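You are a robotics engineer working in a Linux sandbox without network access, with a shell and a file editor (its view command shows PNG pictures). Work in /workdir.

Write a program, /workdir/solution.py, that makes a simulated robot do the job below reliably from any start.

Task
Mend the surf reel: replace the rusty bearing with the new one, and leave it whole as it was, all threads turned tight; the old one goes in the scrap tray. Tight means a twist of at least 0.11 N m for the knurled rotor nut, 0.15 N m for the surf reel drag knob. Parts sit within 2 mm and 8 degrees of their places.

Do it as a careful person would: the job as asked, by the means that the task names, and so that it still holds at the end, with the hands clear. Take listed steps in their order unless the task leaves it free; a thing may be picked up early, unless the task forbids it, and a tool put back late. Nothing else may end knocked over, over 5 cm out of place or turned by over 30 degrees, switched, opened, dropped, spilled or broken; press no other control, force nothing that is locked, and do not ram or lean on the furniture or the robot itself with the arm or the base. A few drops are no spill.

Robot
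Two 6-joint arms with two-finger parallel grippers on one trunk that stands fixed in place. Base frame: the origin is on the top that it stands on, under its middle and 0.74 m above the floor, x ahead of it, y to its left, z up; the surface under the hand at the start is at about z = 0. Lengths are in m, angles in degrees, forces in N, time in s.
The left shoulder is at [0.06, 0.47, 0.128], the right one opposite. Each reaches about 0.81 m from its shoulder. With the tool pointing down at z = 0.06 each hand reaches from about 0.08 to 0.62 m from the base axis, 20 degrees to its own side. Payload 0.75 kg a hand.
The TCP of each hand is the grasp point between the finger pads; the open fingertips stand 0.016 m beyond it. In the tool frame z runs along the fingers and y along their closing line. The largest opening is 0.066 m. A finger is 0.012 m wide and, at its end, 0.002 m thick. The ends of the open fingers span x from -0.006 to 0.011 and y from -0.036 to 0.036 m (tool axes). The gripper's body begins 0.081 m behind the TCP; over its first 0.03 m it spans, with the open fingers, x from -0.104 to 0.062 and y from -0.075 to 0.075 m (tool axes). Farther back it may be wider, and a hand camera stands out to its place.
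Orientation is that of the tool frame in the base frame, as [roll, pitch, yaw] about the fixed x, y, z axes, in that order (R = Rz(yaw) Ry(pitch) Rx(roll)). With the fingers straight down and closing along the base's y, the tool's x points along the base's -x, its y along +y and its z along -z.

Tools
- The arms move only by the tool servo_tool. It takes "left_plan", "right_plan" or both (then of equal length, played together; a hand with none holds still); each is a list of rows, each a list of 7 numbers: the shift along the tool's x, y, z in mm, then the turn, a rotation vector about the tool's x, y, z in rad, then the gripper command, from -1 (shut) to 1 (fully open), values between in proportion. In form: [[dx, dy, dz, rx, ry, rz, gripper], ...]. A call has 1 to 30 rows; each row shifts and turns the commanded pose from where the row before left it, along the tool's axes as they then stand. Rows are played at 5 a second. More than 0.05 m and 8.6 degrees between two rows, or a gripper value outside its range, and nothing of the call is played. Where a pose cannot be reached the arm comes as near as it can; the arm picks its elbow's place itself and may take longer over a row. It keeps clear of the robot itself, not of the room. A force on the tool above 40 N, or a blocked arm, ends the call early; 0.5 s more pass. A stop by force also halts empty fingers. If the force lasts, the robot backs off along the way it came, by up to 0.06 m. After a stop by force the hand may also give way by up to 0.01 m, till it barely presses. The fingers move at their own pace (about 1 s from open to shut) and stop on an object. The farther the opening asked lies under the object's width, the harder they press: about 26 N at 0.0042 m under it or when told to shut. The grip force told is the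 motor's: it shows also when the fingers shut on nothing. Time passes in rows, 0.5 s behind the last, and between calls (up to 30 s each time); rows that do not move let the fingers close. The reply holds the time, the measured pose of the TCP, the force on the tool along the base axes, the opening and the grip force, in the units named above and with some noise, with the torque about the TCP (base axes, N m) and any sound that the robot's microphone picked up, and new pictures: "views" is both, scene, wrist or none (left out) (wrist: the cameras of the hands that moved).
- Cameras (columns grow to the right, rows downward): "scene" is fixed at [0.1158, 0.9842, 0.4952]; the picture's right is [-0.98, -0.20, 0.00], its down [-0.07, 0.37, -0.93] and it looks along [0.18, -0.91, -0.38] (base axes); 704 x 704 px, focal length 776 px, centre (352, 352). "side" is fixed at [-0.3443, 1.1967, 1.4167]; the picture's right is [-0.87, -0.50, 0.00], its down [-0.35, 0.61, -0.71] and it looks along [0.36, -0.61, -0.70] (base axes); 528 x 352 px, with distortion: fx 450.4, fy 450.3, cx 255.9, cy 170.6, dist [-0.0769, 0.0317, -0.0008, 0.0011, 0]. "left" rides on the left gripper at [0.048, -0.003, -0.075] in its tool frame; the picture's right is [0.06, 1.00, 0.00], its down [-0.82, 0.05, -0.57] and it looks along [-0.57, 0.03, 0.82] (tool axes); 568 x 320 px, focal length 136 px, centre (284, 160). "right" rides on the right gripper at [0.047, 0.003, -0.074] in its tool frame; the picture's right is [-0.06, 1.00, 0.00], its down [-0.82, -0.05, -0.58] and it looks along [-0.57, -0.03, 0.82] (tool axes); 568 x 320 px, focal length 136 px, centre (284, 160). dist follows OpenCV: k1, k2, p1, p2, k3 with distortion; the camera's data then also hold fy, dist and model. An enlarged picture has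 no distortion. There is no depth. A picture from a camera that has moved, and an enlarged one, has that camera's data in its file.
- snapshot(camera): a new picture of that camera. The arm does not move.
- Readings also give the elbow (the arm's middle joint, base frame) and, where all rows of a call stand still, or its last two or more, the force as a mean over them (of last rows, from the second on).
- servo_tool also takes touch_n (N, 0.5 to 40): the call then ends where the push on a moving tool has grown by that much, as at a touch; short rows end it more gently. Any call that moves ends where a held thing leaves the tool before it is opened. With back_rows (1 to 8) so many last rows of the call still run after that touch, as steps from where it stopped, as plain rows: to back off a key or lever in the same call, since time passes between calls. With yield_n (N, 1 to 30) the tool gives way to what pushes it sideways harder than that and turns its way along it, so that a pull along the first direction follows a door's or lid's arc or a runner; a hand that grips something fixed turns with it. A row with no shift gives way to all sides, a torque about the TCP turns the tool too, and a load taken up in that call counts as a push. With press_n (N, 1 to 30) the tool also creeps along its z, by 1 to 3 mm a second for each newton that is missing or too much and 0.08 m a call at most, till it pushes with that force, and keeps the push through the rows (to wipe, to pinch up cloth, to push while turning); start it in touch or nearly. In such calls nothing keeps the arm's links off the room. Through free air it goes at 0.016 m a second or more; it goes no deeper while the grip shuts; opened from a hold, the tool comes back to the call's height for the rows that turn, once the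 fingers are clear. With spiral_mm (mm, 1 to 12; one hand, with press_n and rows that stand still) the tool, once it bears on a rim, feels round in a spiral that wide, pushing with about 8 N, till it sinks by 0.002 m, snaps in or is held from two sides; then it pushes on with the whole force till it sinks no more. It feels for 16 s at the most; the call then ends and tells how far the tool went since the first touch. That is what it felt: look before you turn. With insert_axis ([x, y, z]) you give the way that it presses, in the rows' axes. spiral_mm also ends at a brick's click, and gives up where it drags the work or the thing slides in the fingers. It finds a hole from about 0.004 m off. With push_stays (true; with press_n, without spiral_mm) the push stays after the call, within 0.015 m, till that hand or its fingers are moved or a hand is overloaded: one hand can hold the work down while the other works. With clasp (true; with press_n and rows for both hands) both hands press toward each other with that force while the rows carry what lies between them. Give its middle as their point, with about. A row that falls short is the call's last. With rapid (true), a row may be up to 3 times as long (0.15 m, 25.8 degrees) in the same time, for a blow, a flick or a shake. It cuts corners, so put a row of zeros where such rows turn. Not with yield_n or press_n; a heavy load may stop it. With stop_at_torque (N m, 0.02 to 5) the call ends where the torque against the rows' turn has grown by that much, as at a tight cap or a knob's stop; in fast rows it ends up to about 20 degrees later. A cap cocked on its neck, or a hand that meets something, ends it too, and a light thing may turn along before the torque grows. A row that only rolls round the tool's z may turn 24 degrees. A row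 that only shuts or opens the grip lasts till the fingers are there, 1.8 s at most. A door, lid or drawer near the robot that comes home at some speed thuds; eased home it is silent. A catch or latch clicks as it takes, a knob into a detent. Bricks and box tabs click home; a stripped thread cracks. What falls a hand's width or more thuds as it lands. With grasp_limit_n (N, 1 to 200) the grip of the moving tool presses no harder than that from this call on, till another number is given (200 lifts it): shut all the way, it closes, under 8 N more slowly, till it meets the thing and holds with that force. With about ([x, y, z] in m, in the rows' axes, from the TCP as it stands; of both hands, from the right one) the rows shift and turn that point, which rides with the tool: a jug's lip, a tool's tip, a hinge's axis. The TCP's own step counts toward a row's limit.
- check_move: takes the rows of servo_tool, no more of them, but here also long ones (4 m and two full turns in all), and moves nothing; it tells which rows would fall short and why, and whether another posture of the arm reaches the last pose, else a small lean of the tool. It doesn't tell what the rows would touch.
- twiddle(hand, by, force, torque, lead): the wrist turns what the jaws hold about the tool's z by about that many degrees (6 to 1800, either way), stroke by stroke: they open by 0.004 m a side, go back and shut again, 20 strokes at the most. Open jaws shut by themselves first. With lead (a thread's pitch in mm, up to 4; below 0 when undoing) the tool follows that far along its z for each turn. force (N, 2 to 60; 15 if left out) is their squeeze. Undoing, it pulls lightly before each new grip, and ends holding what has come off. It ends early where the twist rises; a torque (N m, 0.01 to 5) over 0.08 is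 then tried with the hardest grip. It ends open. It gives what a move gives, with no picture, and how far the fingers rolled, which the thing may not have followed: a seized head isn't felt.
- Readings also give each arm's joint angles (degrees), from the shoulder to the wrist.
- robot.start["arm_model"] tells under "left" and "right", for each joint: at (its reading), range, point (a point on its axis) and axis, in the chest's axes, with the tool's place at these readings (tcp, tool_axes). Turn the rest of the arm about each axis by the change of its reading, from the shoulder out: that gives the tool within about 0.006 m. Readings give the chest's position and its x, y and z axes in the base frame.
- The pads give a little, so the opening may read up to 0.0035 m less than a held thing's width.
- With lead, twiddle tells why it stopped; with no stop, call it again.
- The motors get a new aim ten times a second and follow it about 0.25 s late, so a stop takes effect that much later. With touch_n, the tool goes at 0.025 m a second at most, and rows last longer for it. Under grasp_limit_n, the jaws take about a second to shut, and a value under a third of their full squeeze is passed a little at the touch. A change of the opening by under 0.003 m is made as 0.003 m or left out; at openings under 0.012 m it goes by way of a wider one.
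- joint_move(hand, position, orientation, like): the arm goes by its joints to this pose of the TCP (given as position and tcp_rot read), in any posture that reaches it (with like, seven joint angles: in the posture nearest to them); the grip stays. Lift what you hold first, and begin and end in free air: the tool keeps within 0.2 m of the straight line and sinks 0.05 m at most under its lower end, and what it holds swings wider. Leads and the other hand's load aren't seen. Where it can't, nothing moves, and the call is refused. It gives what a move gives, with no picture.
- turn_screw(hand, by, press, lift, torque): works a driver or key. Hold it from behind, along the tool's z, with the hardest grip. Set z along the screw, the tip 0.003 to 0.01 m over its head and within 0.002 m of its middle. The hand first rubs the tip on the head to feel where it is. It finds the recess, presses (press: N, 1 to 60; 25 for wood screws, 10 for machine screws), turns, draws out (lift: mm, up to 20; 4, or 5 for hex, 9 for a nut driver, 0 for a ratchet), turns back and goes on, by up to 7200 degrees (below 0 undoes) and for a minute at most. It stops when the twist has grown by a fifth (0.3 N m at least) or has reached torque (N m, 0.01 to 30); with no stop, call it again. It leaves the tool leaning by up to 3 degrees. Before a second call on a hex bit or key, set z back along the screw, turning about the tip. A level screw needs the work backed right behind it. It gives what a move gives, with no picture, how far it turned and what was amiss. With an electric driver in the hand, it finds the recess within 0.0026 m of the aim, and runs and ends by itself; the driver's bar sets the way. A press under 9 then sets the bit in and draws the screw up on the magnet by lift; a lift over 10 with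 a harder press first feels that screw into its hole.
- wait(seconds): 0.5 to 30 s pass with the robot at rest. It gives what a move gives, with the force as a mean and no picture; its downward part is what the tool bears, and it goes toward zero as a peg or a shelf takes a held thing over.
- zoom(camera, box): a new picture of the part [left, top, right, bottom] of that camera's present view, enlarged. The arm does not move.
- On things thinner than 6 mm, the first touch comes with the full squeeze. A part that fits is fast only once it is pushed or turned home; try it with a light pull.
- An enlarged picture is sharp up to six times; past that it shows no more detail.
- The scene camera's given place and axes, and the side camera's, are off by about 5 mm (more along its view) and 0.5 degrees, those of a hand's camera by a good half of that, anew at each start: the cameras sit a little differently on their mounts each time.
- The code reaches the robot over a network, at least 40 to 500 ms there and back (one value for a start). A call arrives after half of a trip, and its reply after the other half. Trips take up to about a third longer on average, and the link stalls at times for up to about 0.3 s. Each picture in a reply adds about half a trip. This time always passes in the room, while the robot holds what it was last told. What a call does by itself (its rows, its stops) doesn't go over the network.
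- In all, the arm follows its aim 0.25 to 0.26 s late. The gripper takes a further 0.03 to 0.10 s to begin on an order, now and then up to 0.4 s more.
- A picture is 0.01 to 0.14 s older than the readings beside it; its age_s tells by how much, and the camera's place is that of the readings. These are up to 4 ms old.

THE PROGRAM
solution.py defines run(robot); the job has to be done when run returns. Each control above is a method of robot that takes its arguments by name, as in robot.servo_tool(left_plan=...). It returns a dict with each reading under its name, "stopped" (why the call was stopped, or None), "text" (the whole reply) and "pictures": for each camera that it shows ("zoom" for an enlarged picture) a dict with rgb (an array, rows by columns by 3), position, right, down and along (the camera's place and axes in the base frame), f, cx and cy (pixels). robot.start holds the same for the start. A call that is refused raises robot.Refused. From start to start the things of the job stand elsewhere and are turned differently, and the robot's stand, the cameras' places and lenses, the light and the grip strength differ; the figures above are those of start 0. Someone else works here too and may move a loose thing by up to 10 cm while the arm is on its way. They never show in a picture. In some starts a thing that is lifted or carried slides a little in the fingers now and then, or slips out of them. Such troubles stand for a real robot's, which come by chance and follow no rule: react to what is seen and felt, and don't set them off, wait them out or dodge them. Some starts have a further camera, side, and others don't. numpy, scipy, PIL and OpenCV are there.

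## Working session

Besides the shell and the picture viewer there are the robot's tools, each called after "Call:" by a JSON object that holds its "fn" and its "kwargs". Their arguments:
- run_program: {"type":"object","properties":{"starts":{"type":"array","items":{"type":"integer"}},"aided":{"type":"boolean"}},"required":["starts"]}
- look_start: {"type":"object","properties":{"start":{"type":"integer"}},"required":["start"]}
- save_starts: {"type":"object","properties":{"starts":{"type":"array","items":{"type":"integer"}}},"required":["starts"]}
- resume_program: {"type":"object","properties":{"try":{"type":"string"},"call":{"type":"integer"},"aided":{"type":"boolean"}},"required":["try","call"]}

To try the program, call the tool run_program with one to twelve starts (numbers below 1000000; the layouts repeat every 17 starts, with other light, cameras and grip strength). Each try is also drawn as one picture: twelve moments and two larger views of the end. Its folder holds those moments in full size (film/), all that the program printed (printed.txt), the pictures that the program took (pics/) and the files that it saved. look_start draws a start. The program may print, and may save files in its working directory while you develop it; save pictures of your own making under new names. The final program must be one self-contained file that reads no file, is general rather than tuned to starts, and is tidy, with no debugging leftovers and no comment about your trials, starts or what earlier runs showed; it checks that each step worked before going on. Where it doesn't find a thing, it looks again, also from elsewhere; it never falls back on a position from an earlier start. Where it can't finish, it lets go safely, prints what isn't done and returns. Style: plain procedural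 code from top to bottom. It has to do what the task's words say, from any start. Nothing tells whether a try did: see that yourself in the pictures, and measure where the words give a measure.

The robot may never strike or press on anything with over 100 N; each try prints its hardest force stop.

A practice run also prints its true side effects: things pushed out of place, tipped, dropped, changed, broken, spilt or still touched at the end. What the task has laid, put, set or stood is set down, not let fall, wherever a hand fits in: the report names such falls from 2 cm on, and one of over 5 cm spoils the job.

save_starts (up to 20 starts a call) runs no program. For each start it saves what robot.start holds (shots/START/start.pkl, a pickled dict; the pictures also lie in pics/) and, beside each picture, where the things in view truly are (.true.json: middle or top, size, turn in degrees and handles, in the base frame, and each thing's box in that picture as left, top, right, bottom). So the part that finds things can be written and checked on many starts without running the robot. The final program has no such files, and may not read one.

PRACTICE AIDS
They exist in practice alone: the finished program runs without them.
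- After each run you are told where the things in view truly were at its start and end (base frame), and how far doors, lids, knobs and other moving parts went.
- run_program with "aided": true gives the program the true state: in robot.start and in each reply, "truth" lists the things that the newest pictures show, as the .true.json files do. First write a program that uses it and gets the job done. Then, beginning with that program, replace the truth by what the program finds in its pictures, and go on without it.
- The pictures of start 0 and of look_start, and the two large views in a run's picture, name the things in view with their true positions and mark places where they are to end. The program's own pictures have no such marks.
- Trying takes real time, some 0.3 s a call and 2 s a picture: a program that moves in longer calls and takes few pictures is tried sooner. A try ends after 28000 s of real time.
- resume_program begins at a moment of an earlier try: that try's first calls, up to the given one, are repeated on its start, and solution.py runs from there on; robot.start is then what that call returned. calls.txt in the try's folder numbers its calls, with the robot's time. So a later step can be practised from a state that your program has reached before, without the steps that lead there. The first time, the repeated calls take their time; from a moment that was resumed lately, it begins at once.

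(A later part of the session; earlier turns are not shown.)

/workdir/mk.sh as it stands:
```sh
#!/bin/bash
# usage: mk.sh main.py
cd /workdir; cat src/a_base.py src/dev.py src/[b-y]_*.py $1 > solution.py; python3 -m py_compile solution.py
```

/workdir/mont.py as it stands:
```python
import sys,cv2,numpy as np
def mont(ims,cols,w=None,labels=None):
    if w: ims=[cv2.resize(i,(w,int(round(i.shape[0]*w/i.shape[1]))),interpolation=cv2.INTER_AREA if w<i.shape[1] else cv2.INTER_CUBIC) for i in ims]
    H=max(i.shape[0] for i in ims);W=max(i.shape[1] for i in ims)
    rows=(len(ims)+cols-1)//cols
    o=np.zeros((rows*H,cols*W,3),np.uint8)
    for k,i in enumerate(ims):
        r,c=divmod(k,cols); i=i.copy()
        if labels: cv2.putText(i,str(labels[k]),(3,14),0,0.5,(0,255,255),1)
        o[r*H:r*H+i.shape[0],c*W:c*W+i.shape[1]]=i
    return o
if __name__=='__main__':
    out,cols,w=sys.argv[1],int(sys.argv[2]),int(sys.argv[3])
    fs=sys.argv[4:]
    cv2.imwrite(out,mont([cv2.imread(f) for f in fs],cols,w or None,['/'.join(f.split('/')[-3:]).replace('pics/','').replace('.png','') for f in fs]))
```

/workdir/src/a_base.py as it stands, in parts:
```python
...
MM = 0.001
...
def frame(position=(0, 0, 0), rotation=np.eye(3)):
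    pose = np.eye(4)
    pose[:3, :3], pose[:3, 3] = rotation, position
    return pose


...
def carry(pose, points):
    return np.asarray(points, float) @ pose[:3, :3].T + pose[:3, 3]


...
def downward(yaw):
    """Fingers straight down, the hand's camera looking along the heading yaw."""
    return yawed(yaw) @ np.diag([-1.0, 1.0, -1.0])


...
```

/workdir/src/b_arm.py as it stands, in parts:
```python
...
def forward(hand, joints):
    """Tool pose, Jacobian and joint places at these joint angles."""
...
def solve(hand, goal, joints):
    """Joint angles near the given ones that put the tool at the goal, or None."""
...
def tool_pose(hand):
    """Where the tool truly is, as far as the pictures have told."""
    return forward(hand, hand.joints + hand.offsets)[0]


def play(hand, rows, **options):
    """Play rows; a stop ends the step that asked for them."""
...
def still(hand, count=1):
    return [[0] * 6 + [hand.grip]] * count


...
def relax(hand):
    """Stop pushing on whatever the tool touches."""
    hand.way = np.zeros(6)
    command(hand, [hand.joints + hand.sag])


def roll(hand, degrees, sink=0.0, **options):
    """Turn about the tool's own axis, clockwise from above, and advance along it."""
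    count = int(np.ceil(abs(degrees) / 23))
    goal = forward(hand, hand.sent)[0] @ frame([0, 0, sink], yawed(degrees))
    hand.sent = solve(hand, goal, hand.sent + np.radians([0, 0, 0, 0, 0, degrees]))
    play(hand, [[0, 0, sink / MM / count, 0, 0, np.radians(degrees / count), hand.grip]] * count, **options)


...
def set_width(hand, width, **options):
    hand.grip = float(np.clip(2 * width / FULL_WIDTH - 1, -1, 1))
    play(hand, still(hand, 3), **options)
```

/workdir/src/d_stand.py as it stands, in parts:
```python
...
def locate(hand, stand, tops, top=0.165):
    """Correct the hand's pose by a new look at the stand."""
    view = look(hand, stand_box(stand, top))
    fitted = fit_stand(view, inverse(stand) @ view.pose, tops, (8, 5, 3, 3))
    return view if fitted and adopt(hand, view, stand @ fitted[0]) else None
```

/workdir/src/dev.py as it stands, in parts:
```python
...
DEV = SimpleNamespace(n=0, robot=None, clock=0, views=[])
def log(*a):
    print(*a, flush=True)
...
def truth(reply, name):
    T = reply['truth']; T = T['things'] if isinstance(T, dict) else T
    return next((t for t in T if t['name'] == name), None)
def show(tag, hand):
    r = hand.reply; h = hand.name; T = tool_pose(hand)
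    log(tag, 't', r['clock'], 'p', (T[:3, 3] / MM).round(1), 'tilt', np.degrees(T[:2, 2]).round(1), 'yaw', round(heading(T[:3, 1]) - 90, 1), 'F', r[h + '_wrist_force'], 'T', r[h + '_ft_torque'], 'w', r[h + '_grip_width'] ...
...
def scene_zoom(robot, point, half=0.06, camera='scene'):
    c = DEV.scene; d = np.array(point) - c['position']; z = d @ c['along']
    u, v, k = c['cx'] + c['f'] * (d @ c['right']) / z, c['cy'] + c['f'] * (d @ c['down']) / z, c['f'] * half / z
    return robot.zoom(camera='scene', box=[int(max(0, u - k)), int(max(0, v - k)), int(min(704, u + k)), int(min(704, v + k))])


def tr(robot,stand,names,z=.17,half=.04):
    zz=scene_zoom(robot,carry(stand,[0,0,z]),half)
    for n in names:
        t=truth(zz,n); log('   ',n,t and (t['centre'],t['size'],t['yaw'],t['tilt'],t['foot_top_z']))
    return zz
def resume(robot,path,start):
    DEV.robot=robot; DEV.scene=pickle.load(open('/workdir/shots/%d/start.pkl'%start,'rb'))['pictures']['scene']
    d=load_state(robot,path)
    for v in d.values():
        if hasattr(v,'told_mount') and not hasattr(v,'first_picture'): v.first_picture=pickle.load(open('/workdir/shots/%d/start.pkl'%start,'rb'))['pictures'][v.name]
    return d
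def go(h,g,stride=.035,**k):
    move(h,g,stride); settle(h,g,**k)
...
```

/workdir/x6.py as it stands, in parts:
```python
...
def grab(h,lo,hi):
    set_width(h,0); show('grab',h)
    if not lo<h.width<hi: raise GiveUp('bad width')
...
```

```bash
cd /workdir; cat runs/018_start1/printed.txt | cut -c1-200
```

```text
settled 3 [-0.  -0.4  0.7] [ 0.  -0.5 -0. ]
stand fit 101 47 89 0 [-0.4  0.2 -0.4] [-0.04 -0.34 -0.05]
settled 1 [-0.4  0.2  0.5] [ 0.1  0.2 -0. ]
110 t 496.7 p [ 292.7 -178.5  109.5] tilt [ 0.2 -0.1] yaw -268.5 F [-1.2, -0.7, -1.2] T [-0.03, -0.02, -0.02] w 0.0338 0.0  []
down t 498.5 p [ 291.6 -178.6  104.3] tilt [-0.   0.1] yaw -268.5 F [0.2, 0.2, 1.5] T [-0.07, 0.03, 0.02] w 0.0338 0.1  []
down t 500.2 p [ 292.2 -178.1  101.5] tilt [-0.   0.1] yaw -268.4 F [0.4, 0.3, 1.2] T [-0.06, 0.06, 0.01] w 0.0338 0.0  []
down t 501.6 p [ 292.1 -178.3   99. ] tilt [0.1 0.2] yaw -268.6 F [0.3, 0.4, 1.0] T [-0.05, 0.07, 0.02] w 0.0338 0.1  []
down t 503.0 p [ 292.1 -178.2   98.1] tilt [-0.   0.1] yaw -268.6 F [0.8, -0.8, 6.1] T [0.0, -0.1, 0.0] w 0.0338 0.1  []
relaxed t 504.3 p [ 292.  -178.6   98.2] tilt [-0. -0.] yaw -268.6 F [1.5, 1.7, 0.0] T [-0.03, 0.07, 0.0] w 0.0338 0.1  []
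grab t 505.9 p [ 290.8 -177.9   98.1] tilt [-0.2  0.1] yaw -268.5 F [1.7, 1.3, -0.9] T [-0.04, 0.07, -0.03] w 0.0226 33.6  []
up t 507.8 p [ 290.8 -177.9   98.1] tilt [-0.2  0.1] yaw -268.5 F [1.5, 1.8, -1.9] T [0.03, 0.02, -0.02] w 0.0226 32.9  []
    rusty bearing ([0.29, -0.18, 0.086], [0.024, 0.024, 0.009], -91.0, 0, [0.081, 0.09])
up t 509.8 p [ 290.8 -178.    98.1] tilt [-0.2  0.1] yaw -268.5 F [0.7, 2.3, -4.2] T [0.09, -0.04, -0.02] w 0.0226 33.0  []
    rusty bearing ([0.29, -0.18, 0.086], [0.024, 0.024, 0.009], -91.0, 0, [0.081, 0.09])
up t 511.6 p [ 290.8 -178.    98.2] tilt [-0.2  0.1] yaw -268.5 F [2.7, 3.9, -7.8] T [0.15, -0.05, 0.0] w 0.0226 33.1  []
    rusty bearing ([0.29, -0.18, 0.086], [0.024, 0.024, 0.009], -91.0, 0, [0.082, 0.091])
up t 513.6 p [ 290.7 -178.2   98.4] tilt [-0.3 -0.1] yaw -268.5 F [2.2, 3.6, -8.0] T [0.16, -0.06, 0.01] w 0.0226 33.3  []
    rusty bearing ([0.29, -0.18, 0.086], [0.024, 0.024, 0.009], -91.0, 0, [0.082, 0.091])
up t 515.5 p [ 290.7 -178.4   98.9] tilt [-0.4 -0.2] yaw -268.5 F [3.5, 3.8, -12.7] T [0.22, -0.1, 0.05] w 0.0226 33.0  []
    rusty bearing ([0.29, -0.18, 0.087], [0.024, 0.024, 0.009], -91.0, 0, [0.082, 0.091])
up t 517.5 p [ 290.3 -178.8   99.6] tilt [-0.4 -0.3] yaw -268.4 F [4.2, 4.9, -13.9] T [0.19, -0.1, 0.01] w 0.0226 32.5  []
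    rusty bearing ([0.29, -0.18, 0.087], [0.024, 0.024, 0.009], -91.0, 0, [0.082, 0.091])
up t 519.6 p [ 290.3 -178.8   99.9] tilt [-0.5 -0.4] yaw -268.4 F [4.1, 5.5, -13.2] T [0.2, -0.13, -0.01] w 0.0226 32.8  []
    rusty bearing ([0.29, -0.18, 0.087], [0.024, 0.024, 0.009], -91.0, 0, [0.082, 0.091])
up t 521.5 p [ 290.6 -179.   101.1] tilt [-0.6 -0.6] yaw -268.4 F [3.2, 5.2, -13.5] T [0.19, -0.1, 0.04] w 0.0224 32.9  []
    rusty bearing ([0.29, -0.18, 0.087], [0.024, 0.024, 0.009], -90.0, 1, [0.082, 0.092])
up t 523.4 p [ 290.6 -179.3  101.6] tilt [-0.6 -0.6] yaw -268.4 F [3.6, 4.7, -15.2] T [0.17, -0.13, 0.01] w 0.0224 33.5  []
    rusty bearing ([0.29, -0.18, 0.087], [0.024, 0.024, 0.009], -90.0, 1, [0.082, 0.092])
up t 525.3 p [ 290.6 -179.5  102.8] tilt [-0.7 -0.7] yaw -268.4 F [2.6, 4.4, -15.2] T [0.17, -0.08, 0.0] w 0.0224 32.7  []
    rusty bearing ([0.29, -0.18, 0.087], [0.024, 0.024, 0.009], -90.0, 1, [0.082, 0.092])
up t 527.2 p [ 290.6 -179.6  103.8] tilt [-0.8 -0.8] yaw -268.4 F [3.1, 4.0, -16.0] T [0.17, -0.12, 0.03] w 0.0224 33.2  []
    rusty bearing ([0.29, -0.18, 0.087], [0.024, 0.024, 0.009], -90.0, 1, [0.083, 0.092])
up t 529.1 p [ 290.6 -179.8  104.6] tilt [-0.8 -0.9] yaw -268.4 F [2.8, 5.2, -16.2] T [0.17, -0.16, 0.03] w 0.0224 32.8  []
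    rusty bearing ([0.29, -0.18, 0.087], [0.024, 0.024, 0.009], -90.0, 1, [0.083, 0.092])
up t 530.9 p [ 290.9 -179.8  105.5] tilt [-0.8 -1. ] yaw -268.4 F [3.3, 3.6, -16.8] T [0.16, -0.11, 0.02] w 0.0224 33.4  []
    rusty bearing ([0.29, -0.18, 0.088], [0.024, 0.024, 0.009], -90.0, 1, [0.083, 0.092])
up t 532.8 p [ 290.6 -179.8  106.5] tilt [-0.9 -1.1] yaw -268.4 F [4.5, 3.2, -16.0] T [0.16, -0.12, 0.03] w 0.0224 32.8  []
    rusty bearing ([0.29, -0.18, 0.088], [0.024, 0.024, 0.009], -90.0, 1, [0.083, 0.093])
```

```bash
cd /workdir && ls runs/018_start1/pics | grep png; P=runs/018_start1/pics; python3 mont.py v/a.png 3 500 $(ls $P/*.png | sed -n '2p;3p;7p;11p;16p;17p')
```

```text
317_zoom.png
323_zoom.png
332_zoom.png
334_zoom.png
336_zoom.png
339_zoom.png
341_zoom.png
343_zoom.png
345_zoom.png
347_zoom.png
349_zoom.png
351_zoom.png
353_zoom.png
355_zoom.png
357_zoom.png
359_zoom.png
361_zoom.png
362_zoom.png
```

View /workdir/v/a.png

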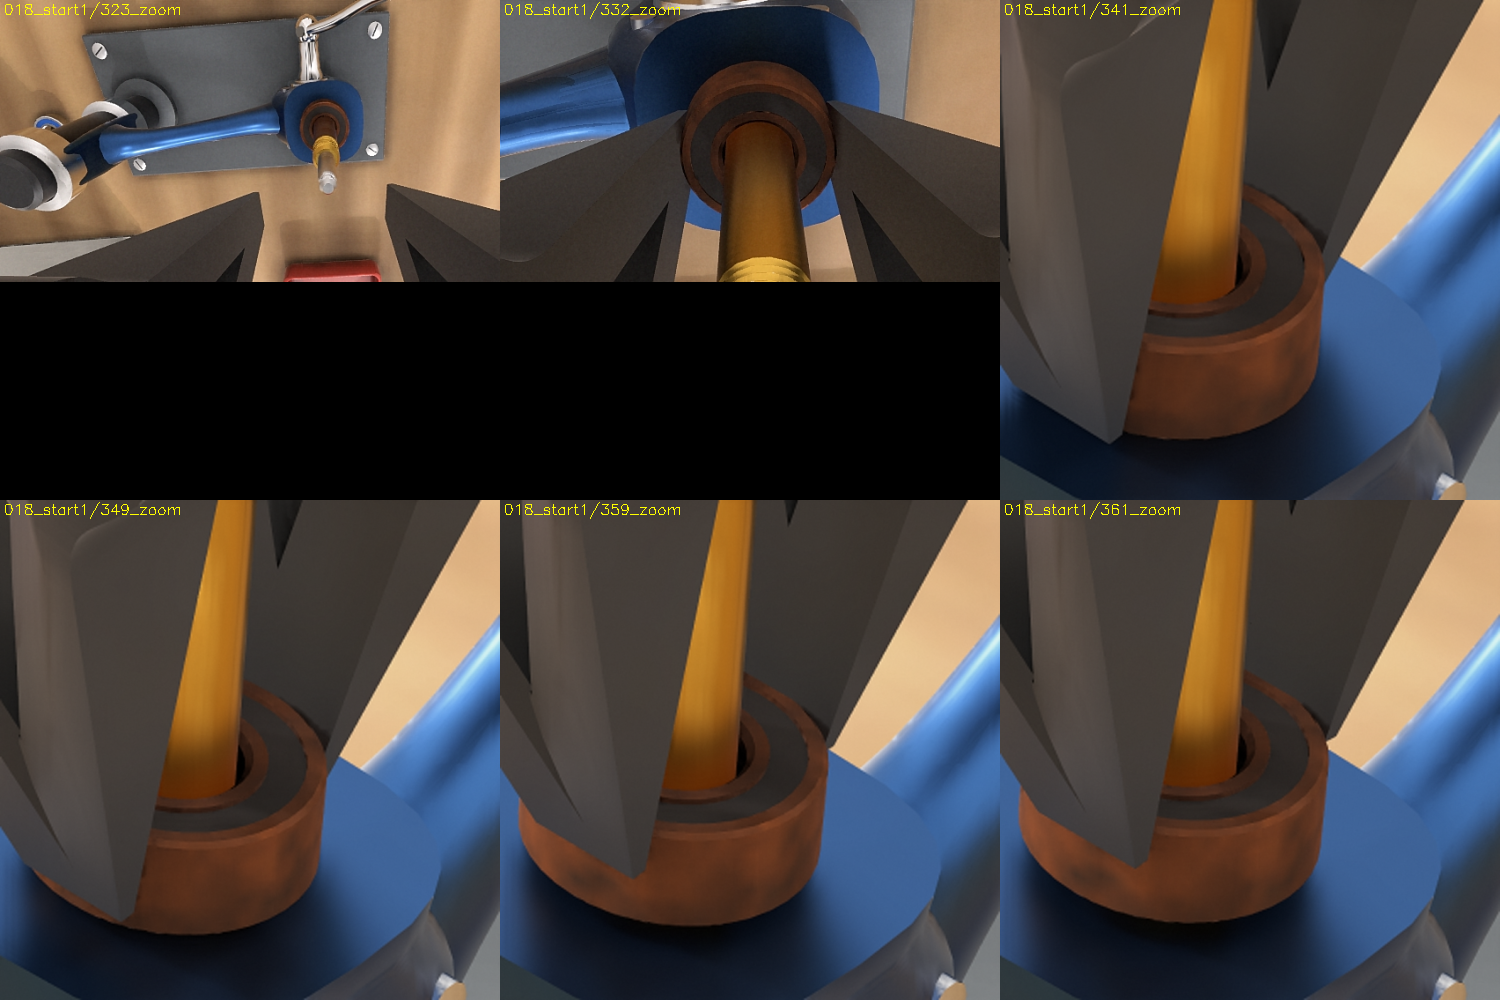

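```bash
cd /workdir
cat xh.py > x6.py; cat >> x6.py <<'EOF'
def tb(robot,stand): tr(robot,stand,[B],z=.09,half=.025)
def run(robot):
    d=resume(robot,'014_start1/s7',1); h,stand=d['h'],d['stand']; DEV.n=100
    at=lambda p,yaw,x=0: stand@frame(np.array(p)*MM,downward(yaw))@frame([-x*MM,0,0])
    set_width(h,.034); go(h,at((0,0,200),90)); locate(h,stand,[])
    go(h,at((0,0,110),90,3),.01); go(h,at((0,0,98.5),90,3),.004,height=.7*MM)
    grab(h,.021,.026)
    for a in (10,10,20,-20,-20):
        roll(h,a); play(h,still(h,2)); show('roll %d'%a,h); tb(robot,stand)
    for k in range(10):
        before=tool_pose(h)
        try:
            if k%2: play(h,[[0,0,-3,0,0,0,-1]]*4+still(h,1))
            else: play(h,[[0,0,-2,0,0,s*.3,-1] for s in (1,1,-1,-1,1,-1)]+still(h,1))
        except Setback as e: log(e)
        show('pull %d'%k,h); tb(robot,stand)
        if h.reply['right_wrist_force'][2]>-6 and h.width>.02: log('free'); break
        z=truth(scene_zoom(robot,carry(stand,[0,0,.09]),.025),B)['foot_top_z'][0]
        relax(h); set_width(h,.034); go(h,at((0,0,max(98.5,z*1000+15)),90,3),.004,height=.7*MM); grab(h,.021,.026)
    # slip force on the fixed pinion
EOF
./mk.sh x6.py; ls v | head -50
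```

```text
a.png
b.png
```

Call:
{"fn": "resume_program", "kwargs": {"try": "014_start1", "call": 273, "aided": true}}

```text
start 1: the program crashed; ended at 511 s after 23 calls; force stops 0; side effects: sr worn is still touched; picture: runs/019_start1/film.png
truly, at the start (base frame, m): new bearing middle [0.482, -0.169, 0.005], turned 61.0 degrees; reel rotor middle [0.275, -0.18, 0.114], turned -90.0 degrees; surf reel spool middle [0.29, -0.18, 0.141], turned -90.0 degrees; surf reel drag knob middle [0.29, -0.18, 0.169], turned -90.0 degrees; scrap top [0.29, 0.01, 0.004], turned -90.0 degrees; yellow ferrule cap middle [0.345, 0.56, 0.009], turned 90.0 degrees; winding check middle [0.245, 0.56, 0.005], turned -90.0 degrees; tapered fore grip middle [0.375, 0.63, 0.017], turned -90.0 degrees; red lock nut middle [0.245, 0.63, 0.007], turned 90.0 degrees; reel seat middle [0.375, 0.7, 0.037], turned -90.0 degrees; scrap tray middle [0.29, 0.01, 0.012], turned -90.0 degrees
truly, at the end (base frame, m): new bearing middle [0.482, -0.169, 0.005], turned 61.0 degrees; reel rotor middle [0.266, -0.524, 0.032], turned -93.0 degrees; surf reel spool middle [0.298, -0.399, 0.024], turned -173.0 degrees; knurled rotor nut middle [0.379, -0.532, 0.005], turned 150.0 degrees; surf reel drag knob middle [0.377, -0.399, 0.009], turned -1.0 degrees; rusty bearing middle [0.29, -0.18, 0.086], turned -91.0 degrees; scrap top [0.29, 0.01, 0.004], turned -90.0 degrees; scrap tray middle [0.29, 0.01, 0.012], turned -90.0 degrees; yellow ferrule cap middle [0.345, 0.56, 0.009], turned 90.0 degrees; winding check middle [0.245, 0.56, 0.005], turned -90.0 degrees; tapered fore grip middle [0.375, 0.63, 0.017], turned -90.0 degrees; red lock nut middle [0.245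, 0.63, 0.007], turned 90.0 degrees; reel seat middle [0.375, 0.7, 0.037], turned -90.0 degrees; leaflet middle [0.541, 0.131, 0.133], turned -89.0 degrees
settled 1 [ 0.4 -0.1 -1.1] [-0.2 -0.3 -0. ]
stand fit 101 44 96 0 [-0.8  0.5 -0.5] [-0.08 -0.44 -0.08]
settled 0 [ 0.4 -0.  -0.9] [-0.2  0.3 -0.1]
settled 0 [ 0.5  0.1 -0.1] [ 0.1 -0.   0.2]
grab t 496.9 p [ 290.7 -178.2   98.1] tilt [-0.1 -0.1] yaw -268.7 F [-1.7, 0.1, 7.9] T [-0.15, 0.01, 0.02] w 0.0226 33.0  []
roll 10 t 499.2 p [ 291.3 -178.1   98. ] tilt [-0. -0.] yaw 81.7 F [-0.8, -0.2, 6.4] T [-0.1, -0.05, 0.06] w 0.0226 33.0  []
    rusty bearing ([0.291, -0.18, 0.086], [0.024, 0.024, 0.009], -100.0, 0, [0.081, 0.09])
roll 10 t 502.1 p [ 291.8 -178.3   98. ] tilt [-0.1 -0. ] yaw 71.6 F [-0.6, -0.7, 3.1] T [0.05, -0.08, 0.03] w 0.0226 33.2  []
    rusty bearing ([0.29, -0.18, 0.086], [0.024, 0.024, 0.009], -110.0, 0, [0.081, 0.09])
roll 20 t 504.8 p [ 292.3 -178.6   98.2] tilt [-0.1 -0. ] yaw 51.4 F [-0.2, -0.7, 3.9] T [0.07, -0.1, 0.06] w 0.0226 33.3  []
    rusty bearing ([0.29, -0.179, 0.086], [0.024, 0.024, 0.009], -130.0, 0, [0.081, 0.091])
roll -20 t 507.6 p [ 292.  -178.6   98.1] tilt [-0.2  0. ] yaw 70.6 F [-1.0, 0.0, 6.1] T [-0.06, -0.01, -0.07] w 0.0226 32.4  []
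    rusty bearing ([0.291, -0.18, 0.086], [0.024, 0.024, 0.009], -111.0, 0, [0.081, 0.091])
roll -20 t 510.4 p [ 290.6 -177.8   98.2] tilt [-0.3  0. ] yaw -269.7 F [-0.2, 0.1, 6.1] T [-0.06, -0.02, -0.11] w 0.0226 33.3  []
    rusty bearing ([0.29, -0.18, 0.086], [0.024, 0.024, 0.009], -91.0, 0, [0.081, 0.091])
Traceback (most recent call last):
  File "solution.py", line 649, in run
    else: play(h,[[0,0,-2,0,0,s*.3,-1] for s in (1,1,-1,-1,1,-1)]+still(h,1))
          ~~~~^^^^^^^^^^^^^^^^^^^^^^^^^^^^^^^^^^^^^^^^^^^^^^^^^^^^^^^^^^^^^^^
  File "solution.py", line 216, in play
    note(hand, hand.robot.servo_tool(**{hand.name + '_plan': plan}, **options))
               ~~~~~~~~~~~~~~~~~~~~~^^^^^^^^^^^^^^^^^^^^^^^^^^^^^^^^^^^^^^^^^^
Refused: row 1 steps farther than a row can; nothing moved
```

```bash
cd /workdir; cat runs/019_start1/printed.txt | cut -c1-200 | head -40
```

```text
settled 1 [ 0.4 -0.1 -1.1] [-0.2 -0.3 -0. ]
stand fit 101 44 96 0 [-0.8  0.5 -0.5] [-0.08 -0.44 -0.08]
settled 0 [ 0.4 -0.  -0.9] [-0.2  0.3 -0.1]
settled 0 [ 0.5  0.1 -0.1] [ 0.1 -0.   0.2]
grab t 496.9 p [ 290.7 -178.2   98.1] tilt [-0.1 -0.1] yaw -268.7 F [-1.7, 0.1, 7.9] T [-0.15, 0.01, 0.02] w 0.0226 33.0  []
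roll 10 t 499.2 p [ 291.3 -178.1   98. ] tilt [-0. -0.] yaw 81.7 F [-0.8, -0.2, 6.4] T [-0.1, -0.05, 0.06] w 0.0226 33.0  []
    rusty bearing ([0.291, -0.18, 0.086], [0.024, 0.024, 0.009], -100.0, 0, [0.081, 0.09])
roll 10 t 502.1 p [ 291.8 -178.3   98. ] tilt [-0.1 -0. ] yaw 71.6 F [-0.6, -0.7, 3.1] T [0.05, -0.08, 0.03] w 0.0226 33.2  []
    rusty bearing ([0.29, -0.18, 0.086], [0.024, 0.024, 0.009], -110.0, 0, [0.081, 0.09])
roll 20 t 504.8 p [ 292.3 -178.6   98.2] tilt [-0.1 -0. ] yaw 51.4 F [-0.2, -0.7, 3.9] T [0.07, -0.1, 0.06] w 0.0226 33.3  []
    rusty bearing ([0.29, -0.179, 0.086], [0.024, 0.024, 0.009], -130.0, 0, [0.081, 0.091])
roll -20 t 507.6 p [ 292.  -178.6   98.1] tilt [-0.2  0. ] yaw 70.6 F [-1.0, 0.0, 6.1] T [-0.06, -0.01, -0.07] w 0.0226 32.4  []
    rusty bearing ([0.291, -0.18, 0.086], [0.024, 0.024, 0.009], -111.0, 0, [0.081, 0.091])
roll -20 t 510.4 p [ 290.6 -177.8   98.2] tilt [-0.3  0. ] yaw -269.7 F [-0.2, 0.1, 6.1] T [-0.06, -0.02, -0.11] w 0.0226 33.3  []
    rusty bearing ([0.29, -0.18, 0.086], [0.024, 0.024, 0.009], -91.0, 0, [0.081, 0.091])
Traceback (most recent call last):
  File "solution.py", line 649, in run
    else: play(h,[[0,0,-2,0,0,s*.3,-1] for s in (1,1,-1,-1,1,-1)]+still(h,1))
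          ~~~~^^^^^^^^^^^^^^^^^^^^^^^^^^^^^^^^^^^^^^^^^^^^^^^^^^^^^^^^^^^^^^^
  File "solution.py", line 216, in play
    note(hand, hand.robot.servo_tool(**{hand.name + '_plan': plan}, **options))
               ~~~~~~~~~~~~~~~~~~~~~^^^^^^^^^^^^^^^^^^^^^^^^^^^^^^^^^^^^^^^^^^
Refused: row 1 steps farther than a row can; nothing moved
```

```bash
cd /workdir && python3 - <<'EOF'
s=open('x6.py').read()
s=s.replace("for a in (10,10,20,-20,-20):","for a in ():").replace("[[0,0,-2,0,0,s*.3,-1] for s in (1,1,-1,-1,1,-1)]","[[0,0,-1,0,0,s*.14,-1] for s in (1,1,1,-1,-1,-1,-1,-1,-1,1,1,1)]")
open('x6.py','w').write(s)
EOF
./mk.sh x6.py
```

```text
(no output)
```

Call:
{"fn": "resume_program", "kwargs": {"try": "014_start1", "call": 273, "aided": true}}

```text
start 1: the program crashed; ended at 528 s after 30 calls; force stops 0; side effects: none; picture: runs/020_start1/film.png
truly, at the start (base frame, m): new bearing middle [0.482, -0.169, 0.005], turned 61.0 degrees; reel rotor middle [0.275, -0.18, 0.114], turned -90.0 degrees; surf reel spool middle [0.29, -0.18, 0.141], turned -90.0 degrees; surf reel drag knob middle [0.29, -0.18, 0.169], turned -90.0 degrees; scrap top [0.29, 0.01, 0.004], turned -90.0 degrees; yellow ferrule cap middle [0.345, 0.56, 0.009], turned 90.0 degrees; winding check middle [0.245, 0.56, 0.005], turned -90.0 degrees; tapered fore grip middle [0.375, 0.63, 0.017], turned -90.0 degrees; red lock nut middle [0.245, 0.63, 0.007], turned 90.0 degrees; reel seat middle [0.375, 0.7, 0.037], turned -90.0 degrees; scrap tray middle [0.29, 0.01, 0.012], turned -90.0 degrees
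truly, at the end (base frame, m): new bearing middle [0.482, -0.169, 0.005], turned 61.0 degrees; reel rotor middle [0.266, -0.524, 0.032], turned -93.0 degrees; surf reel spool middle [0.298, -0.399, 0.024], turned -173.0 degrees; knurled rotor nut middle [0.379, -0.532, 0.005], turned 150.0 degrees; surf reel drag knob middle [0.377, -0.399, 0.009], turned -1.0 degrees; rusty bearing middle [0.29, -0.18, 0.09], turned -93.0 degrees; scrap top [0.29, 0.01, 0.004], turned -90.0 degrees; scrap tray middle [0.29, 0.01, 0.012], turned -90.0 degrees; yellow ferrule cap middle [0.345, 0.56, 0.009], turned 90.0 degrees; winding check middle [0.245, 0.56, 0.005], turned -90.0 degrees; tapered fore grip middle [0.375, 0.63, 0.017], turned -90.0 degrees; red lock nut middle [0.245, 0.63, 0.007], turned 90.0 degrees; reel seat middle [0.375, 0.7, 0.037], turned -90.0 degrees; leaflet middle [0.541, 0.131, 0.133], turned -89.0 degrees
settled 3 [-0.  -0.4  0.7] [ 0.  -0.5 -0. ]
stand fit 101 47 89 0 [-0.4  0.2 -0.4] [-0.04 -0.34 -0.05]
settled 1 [-0.4  0.2  0.5] [ 0.1  0.2 -0. ]
settled 1 [-0.1 -0.   0.1] [-0.2 -0.  -0.1]
grab t 501.4 p [ 291.1 -178.3   98.2] tilt [-0.1 -0. ] yaw -268.3 F [-1.7, -0.7, 6.6] T [0.05, -0.06, 0.0] w 0.0226 33.8  []
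pull 0 t 504.9 p [ 290.3 -178.5  101.5] tilt [-0.7 -0.4] yaw -267.7 F [2.0, 2.9, -9.6] T [0.19, -0.11, 0.11] w 0.0226 33.2  []
    rusty bearing ([0.29, -0.18, 0.089], [0.024, 0.024, 0.009], -89.0, 1, [0.085, 0.094])
NOT settled [-0.5  0.4  0.4] [ 0. -0. -0.]
grab t 523.2 p [ 290.6 -178.    99.4] tilt [-0.1 -0.2] yaw -268.1 F [2.0, 3.1, -0.5] T [-0.08, 0.07, -0.01] w 0.0226 32.6  []
pull 1 t 525.0 p [ 290.4 -179.3  102. ] tilt [-0.4 -0.7] yaw -268.2 F [4.8, 6.6, -18.0] T [0.19, -0.08, 0.03] w 0.0226 33.1  []
    rusty bearing ([0.29, -0.18, 0.09], [0.024, 0.024, 0.009], -91.0, 0, [0.085, 0.094])
stopped stopped in row 2 (right hand): the held thing left the tool; the commanded pose is now the measured one []
Traceback (most recent call last):
  File "solution.py", line 654, in run
    relax(h); set_width(h,.034); go(h,at((0,0,max(98.5,z*1000+15)),90,3),.004,height=.7*MM); grab(h,.021,.026)
    ~~~~~^^^
  File "solution.py", line 252, in relax
    command(hand, [hand.joints + hand.sag])
    ~~~~~~~^^^^^^^^^^^^^^^^^^^^^^^^^^^^^^^^
  File "solution.py", line 234, in command
    play(hand, rows + still(hand, rest), **options)
    ~~~~^^^^^^^^^^^^^^^^^^^^^^^^^^^^^^^^^^^^^^^^^^^
  File "solution.py", line 220, in play
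    raise Setback(hand.reply['stopped'] or 'the arm fell short')
<run_path>.Setback: stopped in row 2 (right hand): the held thing left the tool; the commanded pose is now the measured one
```

```bash
cd /workdir; cat runs/020_start1/printed.txt | cut -c1-200 | head -24
```

```text
settled 3 [-0.  -0.4  0.7] [ 0.  -0.5 -0. ]
stand fit 101 47 89 0 [-0.4  0.2 -0.4] [-0.04 -0.34 -0.05]
settled 1 [-0.4  0.2  0.5] [ 0.1  0.2 -0. ]
settled 1 [-0.1 -0.   0.1] [-0.2 -0.  -0.1]
grab t 501.4 p [ 291.1 -178.3   98.2] tilt [-0.1 -0. ] yaw -268.3 F [-1.7, -0.7, 6.6] T [0.05, -0.06, 0.0] w 0.0226 33.8  []
pull 0 t 504.9 p [ 290.3 -178.5  101.5] tilt [-0.7 -0.4] yaw -267.7 F [2.0, 2.9, -9.6] T [0.19, -0.11, 0.11] w 0.0226 33.2  []
    rusty bearing ([0.29, -0.18, 0.089], [0.024, 0.024, 0.009], -89.0, 1, [0.085, 0.094])
NOT settled [-0.5  0.4  0.4] [ 0. -0. -0.]
grab t 523.2 p [ 290.6 -178.    99.4] tilt [-0.1 -0.2] yaw -268.1 F [2.0, 3.1, -0.5] T [-0.08, 0.07, -0.01] w 0.0226 32.6  []
pull 1 t 525.0 p [ 290.4 -179.3  102. ] tilt [-0.4 -0.7] yaw -268.2 F [4.8, 6.6, -18.0] T [0.19, -0.08, 0.03] w 0.0226 33.1  []
    rusty bearing ([0.29, -0.18, 0.09], [0.024, 0.024, 0.009], -91.0, 0, [0.085, 0.094])
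stopped stopped in row 2 (right hand): the held thing left the tool; the commanded pose is now the measured one []
Traceback (most recent call last):
  File "solution.py", line 654, in run
    relax(h); set_width(h,.034); go(h,at((0,0,max(98.5,z*1000+15)),90,3),.004,height=.7*MM); grab(h,.021,.026)
    ~~~~~^^^
  File "solution.py", line 252, in relax
    command(hand, [hand.joints + hand.sag])
    ~~~~~~~^^^^^^^^^^^^^^^^^^^^^^^^^^^^^^^^
  File "solution.py", line 234, in command
```

```bash
cd /workdir && sed -i "s|log('stopped', hand.reply\['stopped'\], \[l for l in hand.reply\['text'\].split('\\\\n') if 'short' in l\])  # DEV|show('STOPPED', hand)  # DEV|" src/b_arm.py && grep -n STOPPED src/b_arm.py; cat xh.py > x6.py; cat >> x6.py <<'EOF'
def tb(robot,stand,z=.1): tr(robot,stand,[B],z=z,half=.03)
def run(robot):
    d=resume(robot,'014_start1/s7',1); h,stand=d['h'],d['stand']; DEV.n=100
    at=lambda p,yaw,x=0: stand@frame(np.array(p)*MM,downward(yaw))@frame([-x*MM,0,0])
    set_width(h,.034); go(h,at((0,0,200),90)); locate(h,stand,[])
    go(h,at((0,0,110),90,3),.01); go(h,at((0,0,98.5),90,3),.004,height=.7*MM)
    grab(h,.021,.026)
    for k in range(14):
        try: play(h,[[0,0,-.6,0,0,(-1)**(k//2)*.14,-1]]*8)
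        except Setback as e: log(e)
        show('pull %d'%k,h); tb(robot,stand,tool_pose(h)[2,3]-.012)
        if k in (2,5):
            relax(h); set_width(h,.034); play(h,still(h,5)); log('released'); tb(robot,stand,tool_pose(h)[2,3]-.012)
            z=truth(scene_zoom(robot,carry(stand,[0,0,.09]),.035),B)['foot_top_z'][0]
            go(h,at((0,0,max(98.5,z*1000+15)),90,3),.004,height=.7*MM,tries=3); grab(h,.021,.026)
EOF
./mk.sh x6.py
```

```text
70:            show('STOPPED', hand)  # DEV
```

Call:
{"fn": "resume_program", "kwargs": {"try": "014_start1", "call": 273, "aided": true}}

```text
start 1: the program crashed; ended at 512 s after 19 calls; force stops 0; side effects: sr worn is still touched; picture: runs/021_start1/film.png
truly, at the start (base frame, m): new bearing middle [0.482, -0.169, 0.005], turned 61.0 degrees; reel rotor middle [0.275, -0.18, 0.114], turned -90.0 degrees; surf reel spool middle [0.29, -0.18, 0.141], turned -90.0 degrees; surf reel drag knob middle [0.29, -0.18, 0.169], turned -90.0 degrees; scrap top [0.29, 0.01, 0.004], turned -90.0 degrees; yellow ferrule cap middle [0.345, 0.56, 0.009], turned 90.0 degrees; winding check middle [0.245, 0.56, 0.005], turned -90.0 degrees; tapered fore grip middle [0.375, 0.63, 0.017], turned -90.0 degrees; red lock nut middle [0.245, 0.63, 0.007], turned 90.0 degrees; reel seat middle [0.375, 0.7, 0.037], turned -90.0 degrees; scrap tray middle [0.29, 0.01, 0.012], turned -90.0 degrees
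truly, at the end (base frame, m): new bearing middle [0.482, -0.169, 0.005], turned 61.0 degrees; reel rotor middle [0.266, -0.524, 0.032], turned -93.0 degrees; red shim washer middle [0.377, -0.47, 0.002], turned 177.0 degrees; surf reel spool middle [0.298, -0.399, 0.024], turned -173.0 degrees; knurled rotor nut middle [0.379, -0.532, 0.005], turned 150.0 degrees; surf reel drag knob middle [0.377, -0.399, 0.009], turned -1.0 degrees; rusty bearing middle [0.29, -0.18, 0.091], turned -155.0 degrees; scrap top [0.29, 0.01, 0.004], turned -90.0 degrees; scrap tray middle [0.29, 0.01, 0.012], turned -90.0 degrees; yellow ferrule cap middle [0.345, 0.56, 0.009], turned 90.0 degrees; winding check middle [0.245, 0.56, 0.005], turned -90.0 degrees; tapered fore grip middle [0.375, 0.63, 0.017], turned -90.0 degrees; red lock nut middle [0.245, 0.63, 0.007], turned 90.0 degrees; reel seat middle [0.375, 0.7, 0.037], turned -90.0 degrees; leaflet middle [0.541, 0.131, 0.133], turned -89.0 degrees
settled 2 [ 0.4  0.1 -1. ] [-0.2 -0.3 -0. ]
stand fit 101 47 91 0 [-0.7  0.3 -0.6] [-0.07 -0.43 -0.09]
settled 4 [-0.1 -0.5 -0. ] [-0.1  0.1  0.2]
settled 0 [0.2 0.2 0.1] [ 0.1 -0.   0.2]
grab t 503.0 p [ 290.8 -178.3   98.2] tilt [-0.1 -0.1] yaw -268.5 F [-1.4, -2.0, 6.7] T [-0.03, 0.01, -0.01] w 0.0226 32.9  []
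pull 0 t 505.5 p [ 293.2 -180.6   98.5] tilt [-0.1 -0.3] yaw 27.9 F [2.5, 1.6, -5.5] T [0.12, -0.08, 0.1] w 0.0226 32.9  []
    rusty bearing ([0.29, -0.18, 0.086], [0.024, 0.024, 0.009], -154.0, 0, [0.082, 0.091])
pull 1 t 508.4 p [ 293.  -183.3   99.7] tilt [-0.5 -1.1] yaw -36.7 F [0.0, -1.7, -1.8] T [0.02, -0.04, -0.01] w 0.0226 33.0  []
    rusty bearing ([0.29, -0.18, 0.088], [0.024, 0.024, 0.009], 142.0, 1, [0.083, 0.093])
pull 2 t 511.4 p [ 293.  -180.8  102.9] tilt [-0.4 -0.8] yaw 26.3 F [1.9, 4.1, -6.8] T [0.11, -0.08, -0.1] w 0.0226 33.2  []
    rusty bearing ([0.29, -0.18, 0.091], [0.024, 0.024, 0.009], -155.0, 1, [0.086, 0.096])
Traceback (most recent call last):
  File "solution.py", line 648, in run
    relax(h); set_width(h,.034); play(h,still(h,5)); log('released'); tb(robot,stand,tool_pose(h)[2,3]-.012)
    ~~~~~^^^
  File "solution.py", line 252, in relax
    command(hand, [hand.joints + hand.sag])
    ~~~~~~~^^^^^^^^^^^^^^^^^^^^^^^^^^^^^^^^
  File "solution.py", line 234, in command
    play(hand, rows + still(hand, rest), **options)
    ~~~~^^^^^^^^^^^^^^^^^^^^^^^^^^^^^^^^^^^^^^^^^^^
  File "solution.py", line 216, in play
    note(hand, hand.robot.servo_tool(**{hand.name + '_plan': plan}, **options))
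               ~~~~~~~~~~~~~~~~~~~~~^^^^^^^^^^^^^^^^^^^^^^^^^^^^^^^^^^^^^^^^^^
Refused: row 1 steps farther than a row can; nothing moved
```

```bash
cd /workdir; cat runs/021_start1/printed.txt | cut -c1-200 | head -28
```

```text
settled 2 [ 0.4  0.1 -1. ] [-0.2 -0.3 -0. ]
stand fit 101 47 91 0 [-0.7  0.3 -0.6] [-0.07 -0.43 -0.09]
settled 4 [-0.1 -0.5 -0. ] [-0.1  0.1  0.2]
settled 0 [0.2 0.2 0.1] [ 0.1 -0.   0.2]
grab t 503.0 p [ 290.8 -178.3   98.2] tilt [-0.1 -0.1] yaw -268.5 F [-1.4, -2.0, 6.7] T [-0.03, 0.01, -0.01] w 0.0226 32.9  []
pull 0 t 505.5 p [ 293.2 -180.6   98.5] tilt [-0.1 -0.3] yaw 27.9 F [2.5, 1.6, -5.5] T [0.12, -0.08, 0.1] w 0.0226 32.9  []
    rusty bearing ([0.29, -0.18, 0.086], [0.024, 0.024, 0.009], -154.0, 0, [0.082, 0.091])
pull 1 t 508.4 p [ 293.  -183.3   99.7] tilt [-0.5 -1.1] yaw -36.7 F [0.0, -1.7, -1.8] T [0.02, -0.04, -0.01] w 0.0226 33.0  []
    rusty bearing ([0.29, -0.18, 0.088], [0.024, 0.024, 0.009], 142.0, 1, [0.083, 0.093])
pull 2 t 511.4 p [ 293.  -180.8  102.9] tilt [-0.4 -0.8] yaw 26.3 F [1.9, 4.1, -6.8] T [0.11, -0.08, -0.1] w 0.0226 33.2  []
    rusty bearing ([0.29, -0.18, 0.091], [0.024, 0.024, 0.009], -155.0, 1, [0.086, 0.096])
Traceback (most recent call last):
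  File "solution.py", line 648, in run
    relax(h); set_width(h,.034); play(h,still(h,5)); log('released'); tb(robot,stand,tool_pose(h)[2,3]-.012)
    ~~~~~^^^
  File "solution.py", line 252, in relax
    command(hand, [hand.joints + hand.sag])
    ~~~~~~~^^^^^^^^^^^^^^^^^^^^^^^^^^^^^^^^
  File "solution.py", line 234, in command
    play(hand, rows + still(hand, rest), **options)
    ~~~~^^^^^^^^^^^^^^^^^^^^^^^^^^^^^^^^^^^^^^^^^^^
  File "solution.py", line 216, in play
    note(hand, hand.robot.servo_tool(**{hand.name + '_plan': plan}, **options))
               ~~~~~~~~~~~~~~~~~~~~~^^^^^^^^^^^^^^^^^^^^^^^^^^^^^^^^^^^^^^^^^^
```

```bash
cd /workdir && cat xh.py > x6.py; cat >> x6.py <<'EOF'
def tb(robot,stand,z=.1): tr(robot,stand,[B],z=z,half=.03)
def wig(h,dz):
    a=np.radians(23); rows=[]
    for s in (1,-1,-1,1): rows+=[[0,0,-dz/4,0,0,0,h.grip],[0,0,0,0,0,s*a,h.grip]]
    h.sent=solve(h,forward(h,h.sent)[0]@frame([0,0,-dz*MM]),h.sent); play(h,rows)
def run(robot):
    d=resume(robot,'014_start1/s7',1); h,stand=d['h'],d['stand']; DEV.n=100
    at=lambda p,yaw,x=0: stand@frame(np.array(p)*MM,downward(yaw))@frame([-x*MM,0,0])
    set_width(h,.034); go(h,at((0,0,200),90)); locate(h,stand,[])
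    go(h,at((0,0,110),90,1),.01); go(h,at((0,0,98.5),90,1),.004,height=.7*MM)
    grab(h,.021,.026)
    for k in range(16):
        try: wig(h,5)
        except Setback as e: log(e)
        show('pull %d'%k,h); tb(robot,stand,tool_pose(h)[2,3]-.012)
        if k in (4,8):
            relax(h); set_width(h,.034); play(h,still(h,5)); log('released'); tb(robot,stand,tool_pose(h)[2,3]-.012)
            z=truth(scene_zoom(robot,carry(stand,[0,0,.09]),.035),B)['foot_top_z'][0]
            go(h,at((0,0,max(98.5,z*1000+15)),90,1),.004,height=.7*MM,tries=3); grab(h,.021,.026)
EOF
./mk.sh x6.py
```

```text
(no output)
```

Call:
{"fn": "resume_program", "kwargs": {"try": "014_start1", "call": 273, "aided": true}}

```text
start 1: the program ran to its end; ended at 563 s after 55 calls; force stops 0; side effects: sr worn is still touched; picture: runs/022_start1/film.png
truly, at the start (base frame, m): new bearing middle [0.482, -0.169, 0.005], turned 61.0 degrees; reel rotor middle [0.275, -0.18, 0.114], turned -90.0 degrees; surf reel spool middle [0.29, -0.18, 0.141], turned -90.0 degrees; surf reel drag knob middle [0.29, -0.18, 0.169], turned -90.0 degrees; scrap top [0.29, 0.01, 0.004], turned -90.0 degrees; yellow ferrule cap middle [0.345, 0.56, 0.009], turned 90.0 degrees; winding check middle [0.245, 0.56, 0.005], turned -90.0 degrees; tapered fore grip middle [0.375, 0.63, 0.017], turned -90.0 degrees; red lock nut middle [0.245, 0.63, 0.007], turned 90.0 degrees; reel seat middle [0.375, 0.7, 0.037], turned -90.0 degrees; scrap tray middle [0.29, 0.01, 0.012], turned -90.0 degrees
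truly, at the end (base frame, m): new bearing middle [0.482, -0.169, 0.005], turned 61.0 degrees; reel rotor middle [0.266, -0.524, 0.032], turned -93.0 degrees; surf reel spool middle [0.298, -0.399, 0.024], turned -173.0 degrees; knurled rotor nut middle [0.379, -0.532, 0.005], turned 150.0 degrees; surf reel drag knob middle [0.377, -0.399, 0.009], turned -1.0 degrees; rusty bearing middle [0.292, -0.181, 0.149], turned -91.0 degrees; scrap top [0.29, 0.01, 0.004], turned -90.0 degrees; scrap tray middle [0.29, 0.01, 0.012], turned -90.0 degrees; yellow ferrule cap middle [0.345, 0.56, 0.009], turned 90.0 degrees; winding check middle [0.245, 0.56, 0.005], turned -90.0 degrees; tapered fore grip middle [0.375, 0.63, 0.017], turned -90.0 degrees; red lock nut middle [0.245, 0.63, 0.007], turned 90.0 degrees; reel seat middle [0.375, 0.7, 0.037], turned -90.0 degrees; leaflet middle [0.541, 0.131, 0.133], turned -89.0 degrees
, 0.101], [0.024, 0.024, 0.009], -89.0, 1, [0.096, 0.106])
pull 6 t 526.6 p [ 290.1 -180.7  115. ] tilt [-0.1 -0. ] yaw -267.1 F [0.8, 4.3, -7.8] T [0.07, -0.07, 0.07] w 0.0226 33.2  []
    rusty bearing ([0.29, -0.18, 0.105], [0.024, 0.024, 0.009], -89.0, 1, [0.1, 0.11])
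pull 7 t 529.4 p [ 290.2 -180.5  119.5] tilt [-0.2 -0. ] yaw -267.3 F [3.1, 2.6, -5.6] T [-0.01, 0.02, 0.04] w 0.0226 33.0  []
    rusty bearing ([0.29, -0.18, 0.11], [0.024, 0.024, 0.009], -89.0, 1, [0.105, 0.115])
pull 8 t 532.4 p [ 289.9 -180.5  124.4] tilt [ 0.1 -0.1] yaw -267.3 F [1.1, 4.2, -8.0] T [0.08, -0.03, 0.07] w 0.0226 33.1  []
    rusty bearing ([0.29, -0.18, 0.115], [0.024, 0.024, 0.009], -89.0, 1, [0.11, 0.119])
released
    rusty bearing ([0.29, -0.18, 0.115], [0.024, 0.024, 0.009], -89.0, 1, [0.11, 0.119])
settled 1 [-0.1  0.1  0.2] [-0.  -0.   0.1]
grab t 542.6 p [ 290.4 -179.   125.6] tilt [-0.2  0.3] yaw -268.3 F [-0.2, 2.0, -0.4] T [-0.06, 0.09, 0.0] w 0.0226 32.6  []
pull 9 t 545.1 p [ 290.5 -179.   130.6] tilt [-0.2  0.3] yaw -267.7 F [0.8, 0.5, -3.6] T [0.03, 0.03, 0.08] w 0.0226 32.6  []
    rusty bearing ([0.29, -0.18, 0.119], [0.024, 0.024, 0.009], -90.0, 1, [0.115, 0.124])
pull 10 t 548.0 p [ 290.7 -178.9  135.1] tilt [-0.2  0.3] yaw -267.4 F [0.1, 0.9, -6.0] T [0.11, -0.06, 0.08] w 0.0226 33.7  []
    rusty bearing ([0.29, -0.18, 0.124], [0.024, 0.024, 0.009], -90.0, 1, [0.12, 0.129])
pull 11 t 550.8 p [ 290.6 -179.2  139.7] tilt [-0.2  0.3] yaw -267.6 F [-1.0, 0.9, -6.4] T [0.08, -0.04, 0.02] w 0.0226 33.2  []
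    rusty bearing ([0.29, -0.18, 0.129], [0.024, 0.024, 0.009], -90.0, 1, [0.124, 0.134])
pull 12 t 553.9 p [ 290.5 -179.3  144.6] tilt [-0.2  0.3] yaw -267.9 F [-0.1, 1.5, -7.8] T [0.11, -0.05, 0.05] w 0.0226 33.5  []
    rusty bearing ([0.29, -0.18, 0.134], [0.024, 0.024, 0.009], -90.0, 1, [0.129, 0.138])
pull 13 t 556.7 p [ 290.5 -179.2  149.4] tilt [-0.3  0.3] yaw -267.9 F [-0.3, 0.3, -3.7] T [0.08, 0.0, 0.04] w 0.0226 32.8  []
    rusty bearing ([0.29, -0.18, 0.138], [0.024, 0.024, 0.009], -90.0, 1, [0.134, 0.143])
pull 14 t 559.8 p [ 292.1 -180.   154.6] tilt [-0.   0.2] yaw -268.4 F [-0.3, -0.6, -1.7] T [0.0, -0.05, 0.0] w 0.0226 33.0  []
    rusty bearing ([0.292, -0.181, 0.144], [0.024, 0.024, 0.009], -91.0, 1, [0.139, 0.149])
pull 15 t 562.9 p [ 292.6 -179.4  159.5] tilt [-0.   0.4] yaw -268.5 F [-0.2, 0.4, -0.9] T [0.04, -0.03, 0.0] w 0.0226 32.8  []
    rusty bearing ([0.292, -0.181, 0.149], [0.024, 0.024, 0.009], -91.0, 1, [0.144, 0.153])
```

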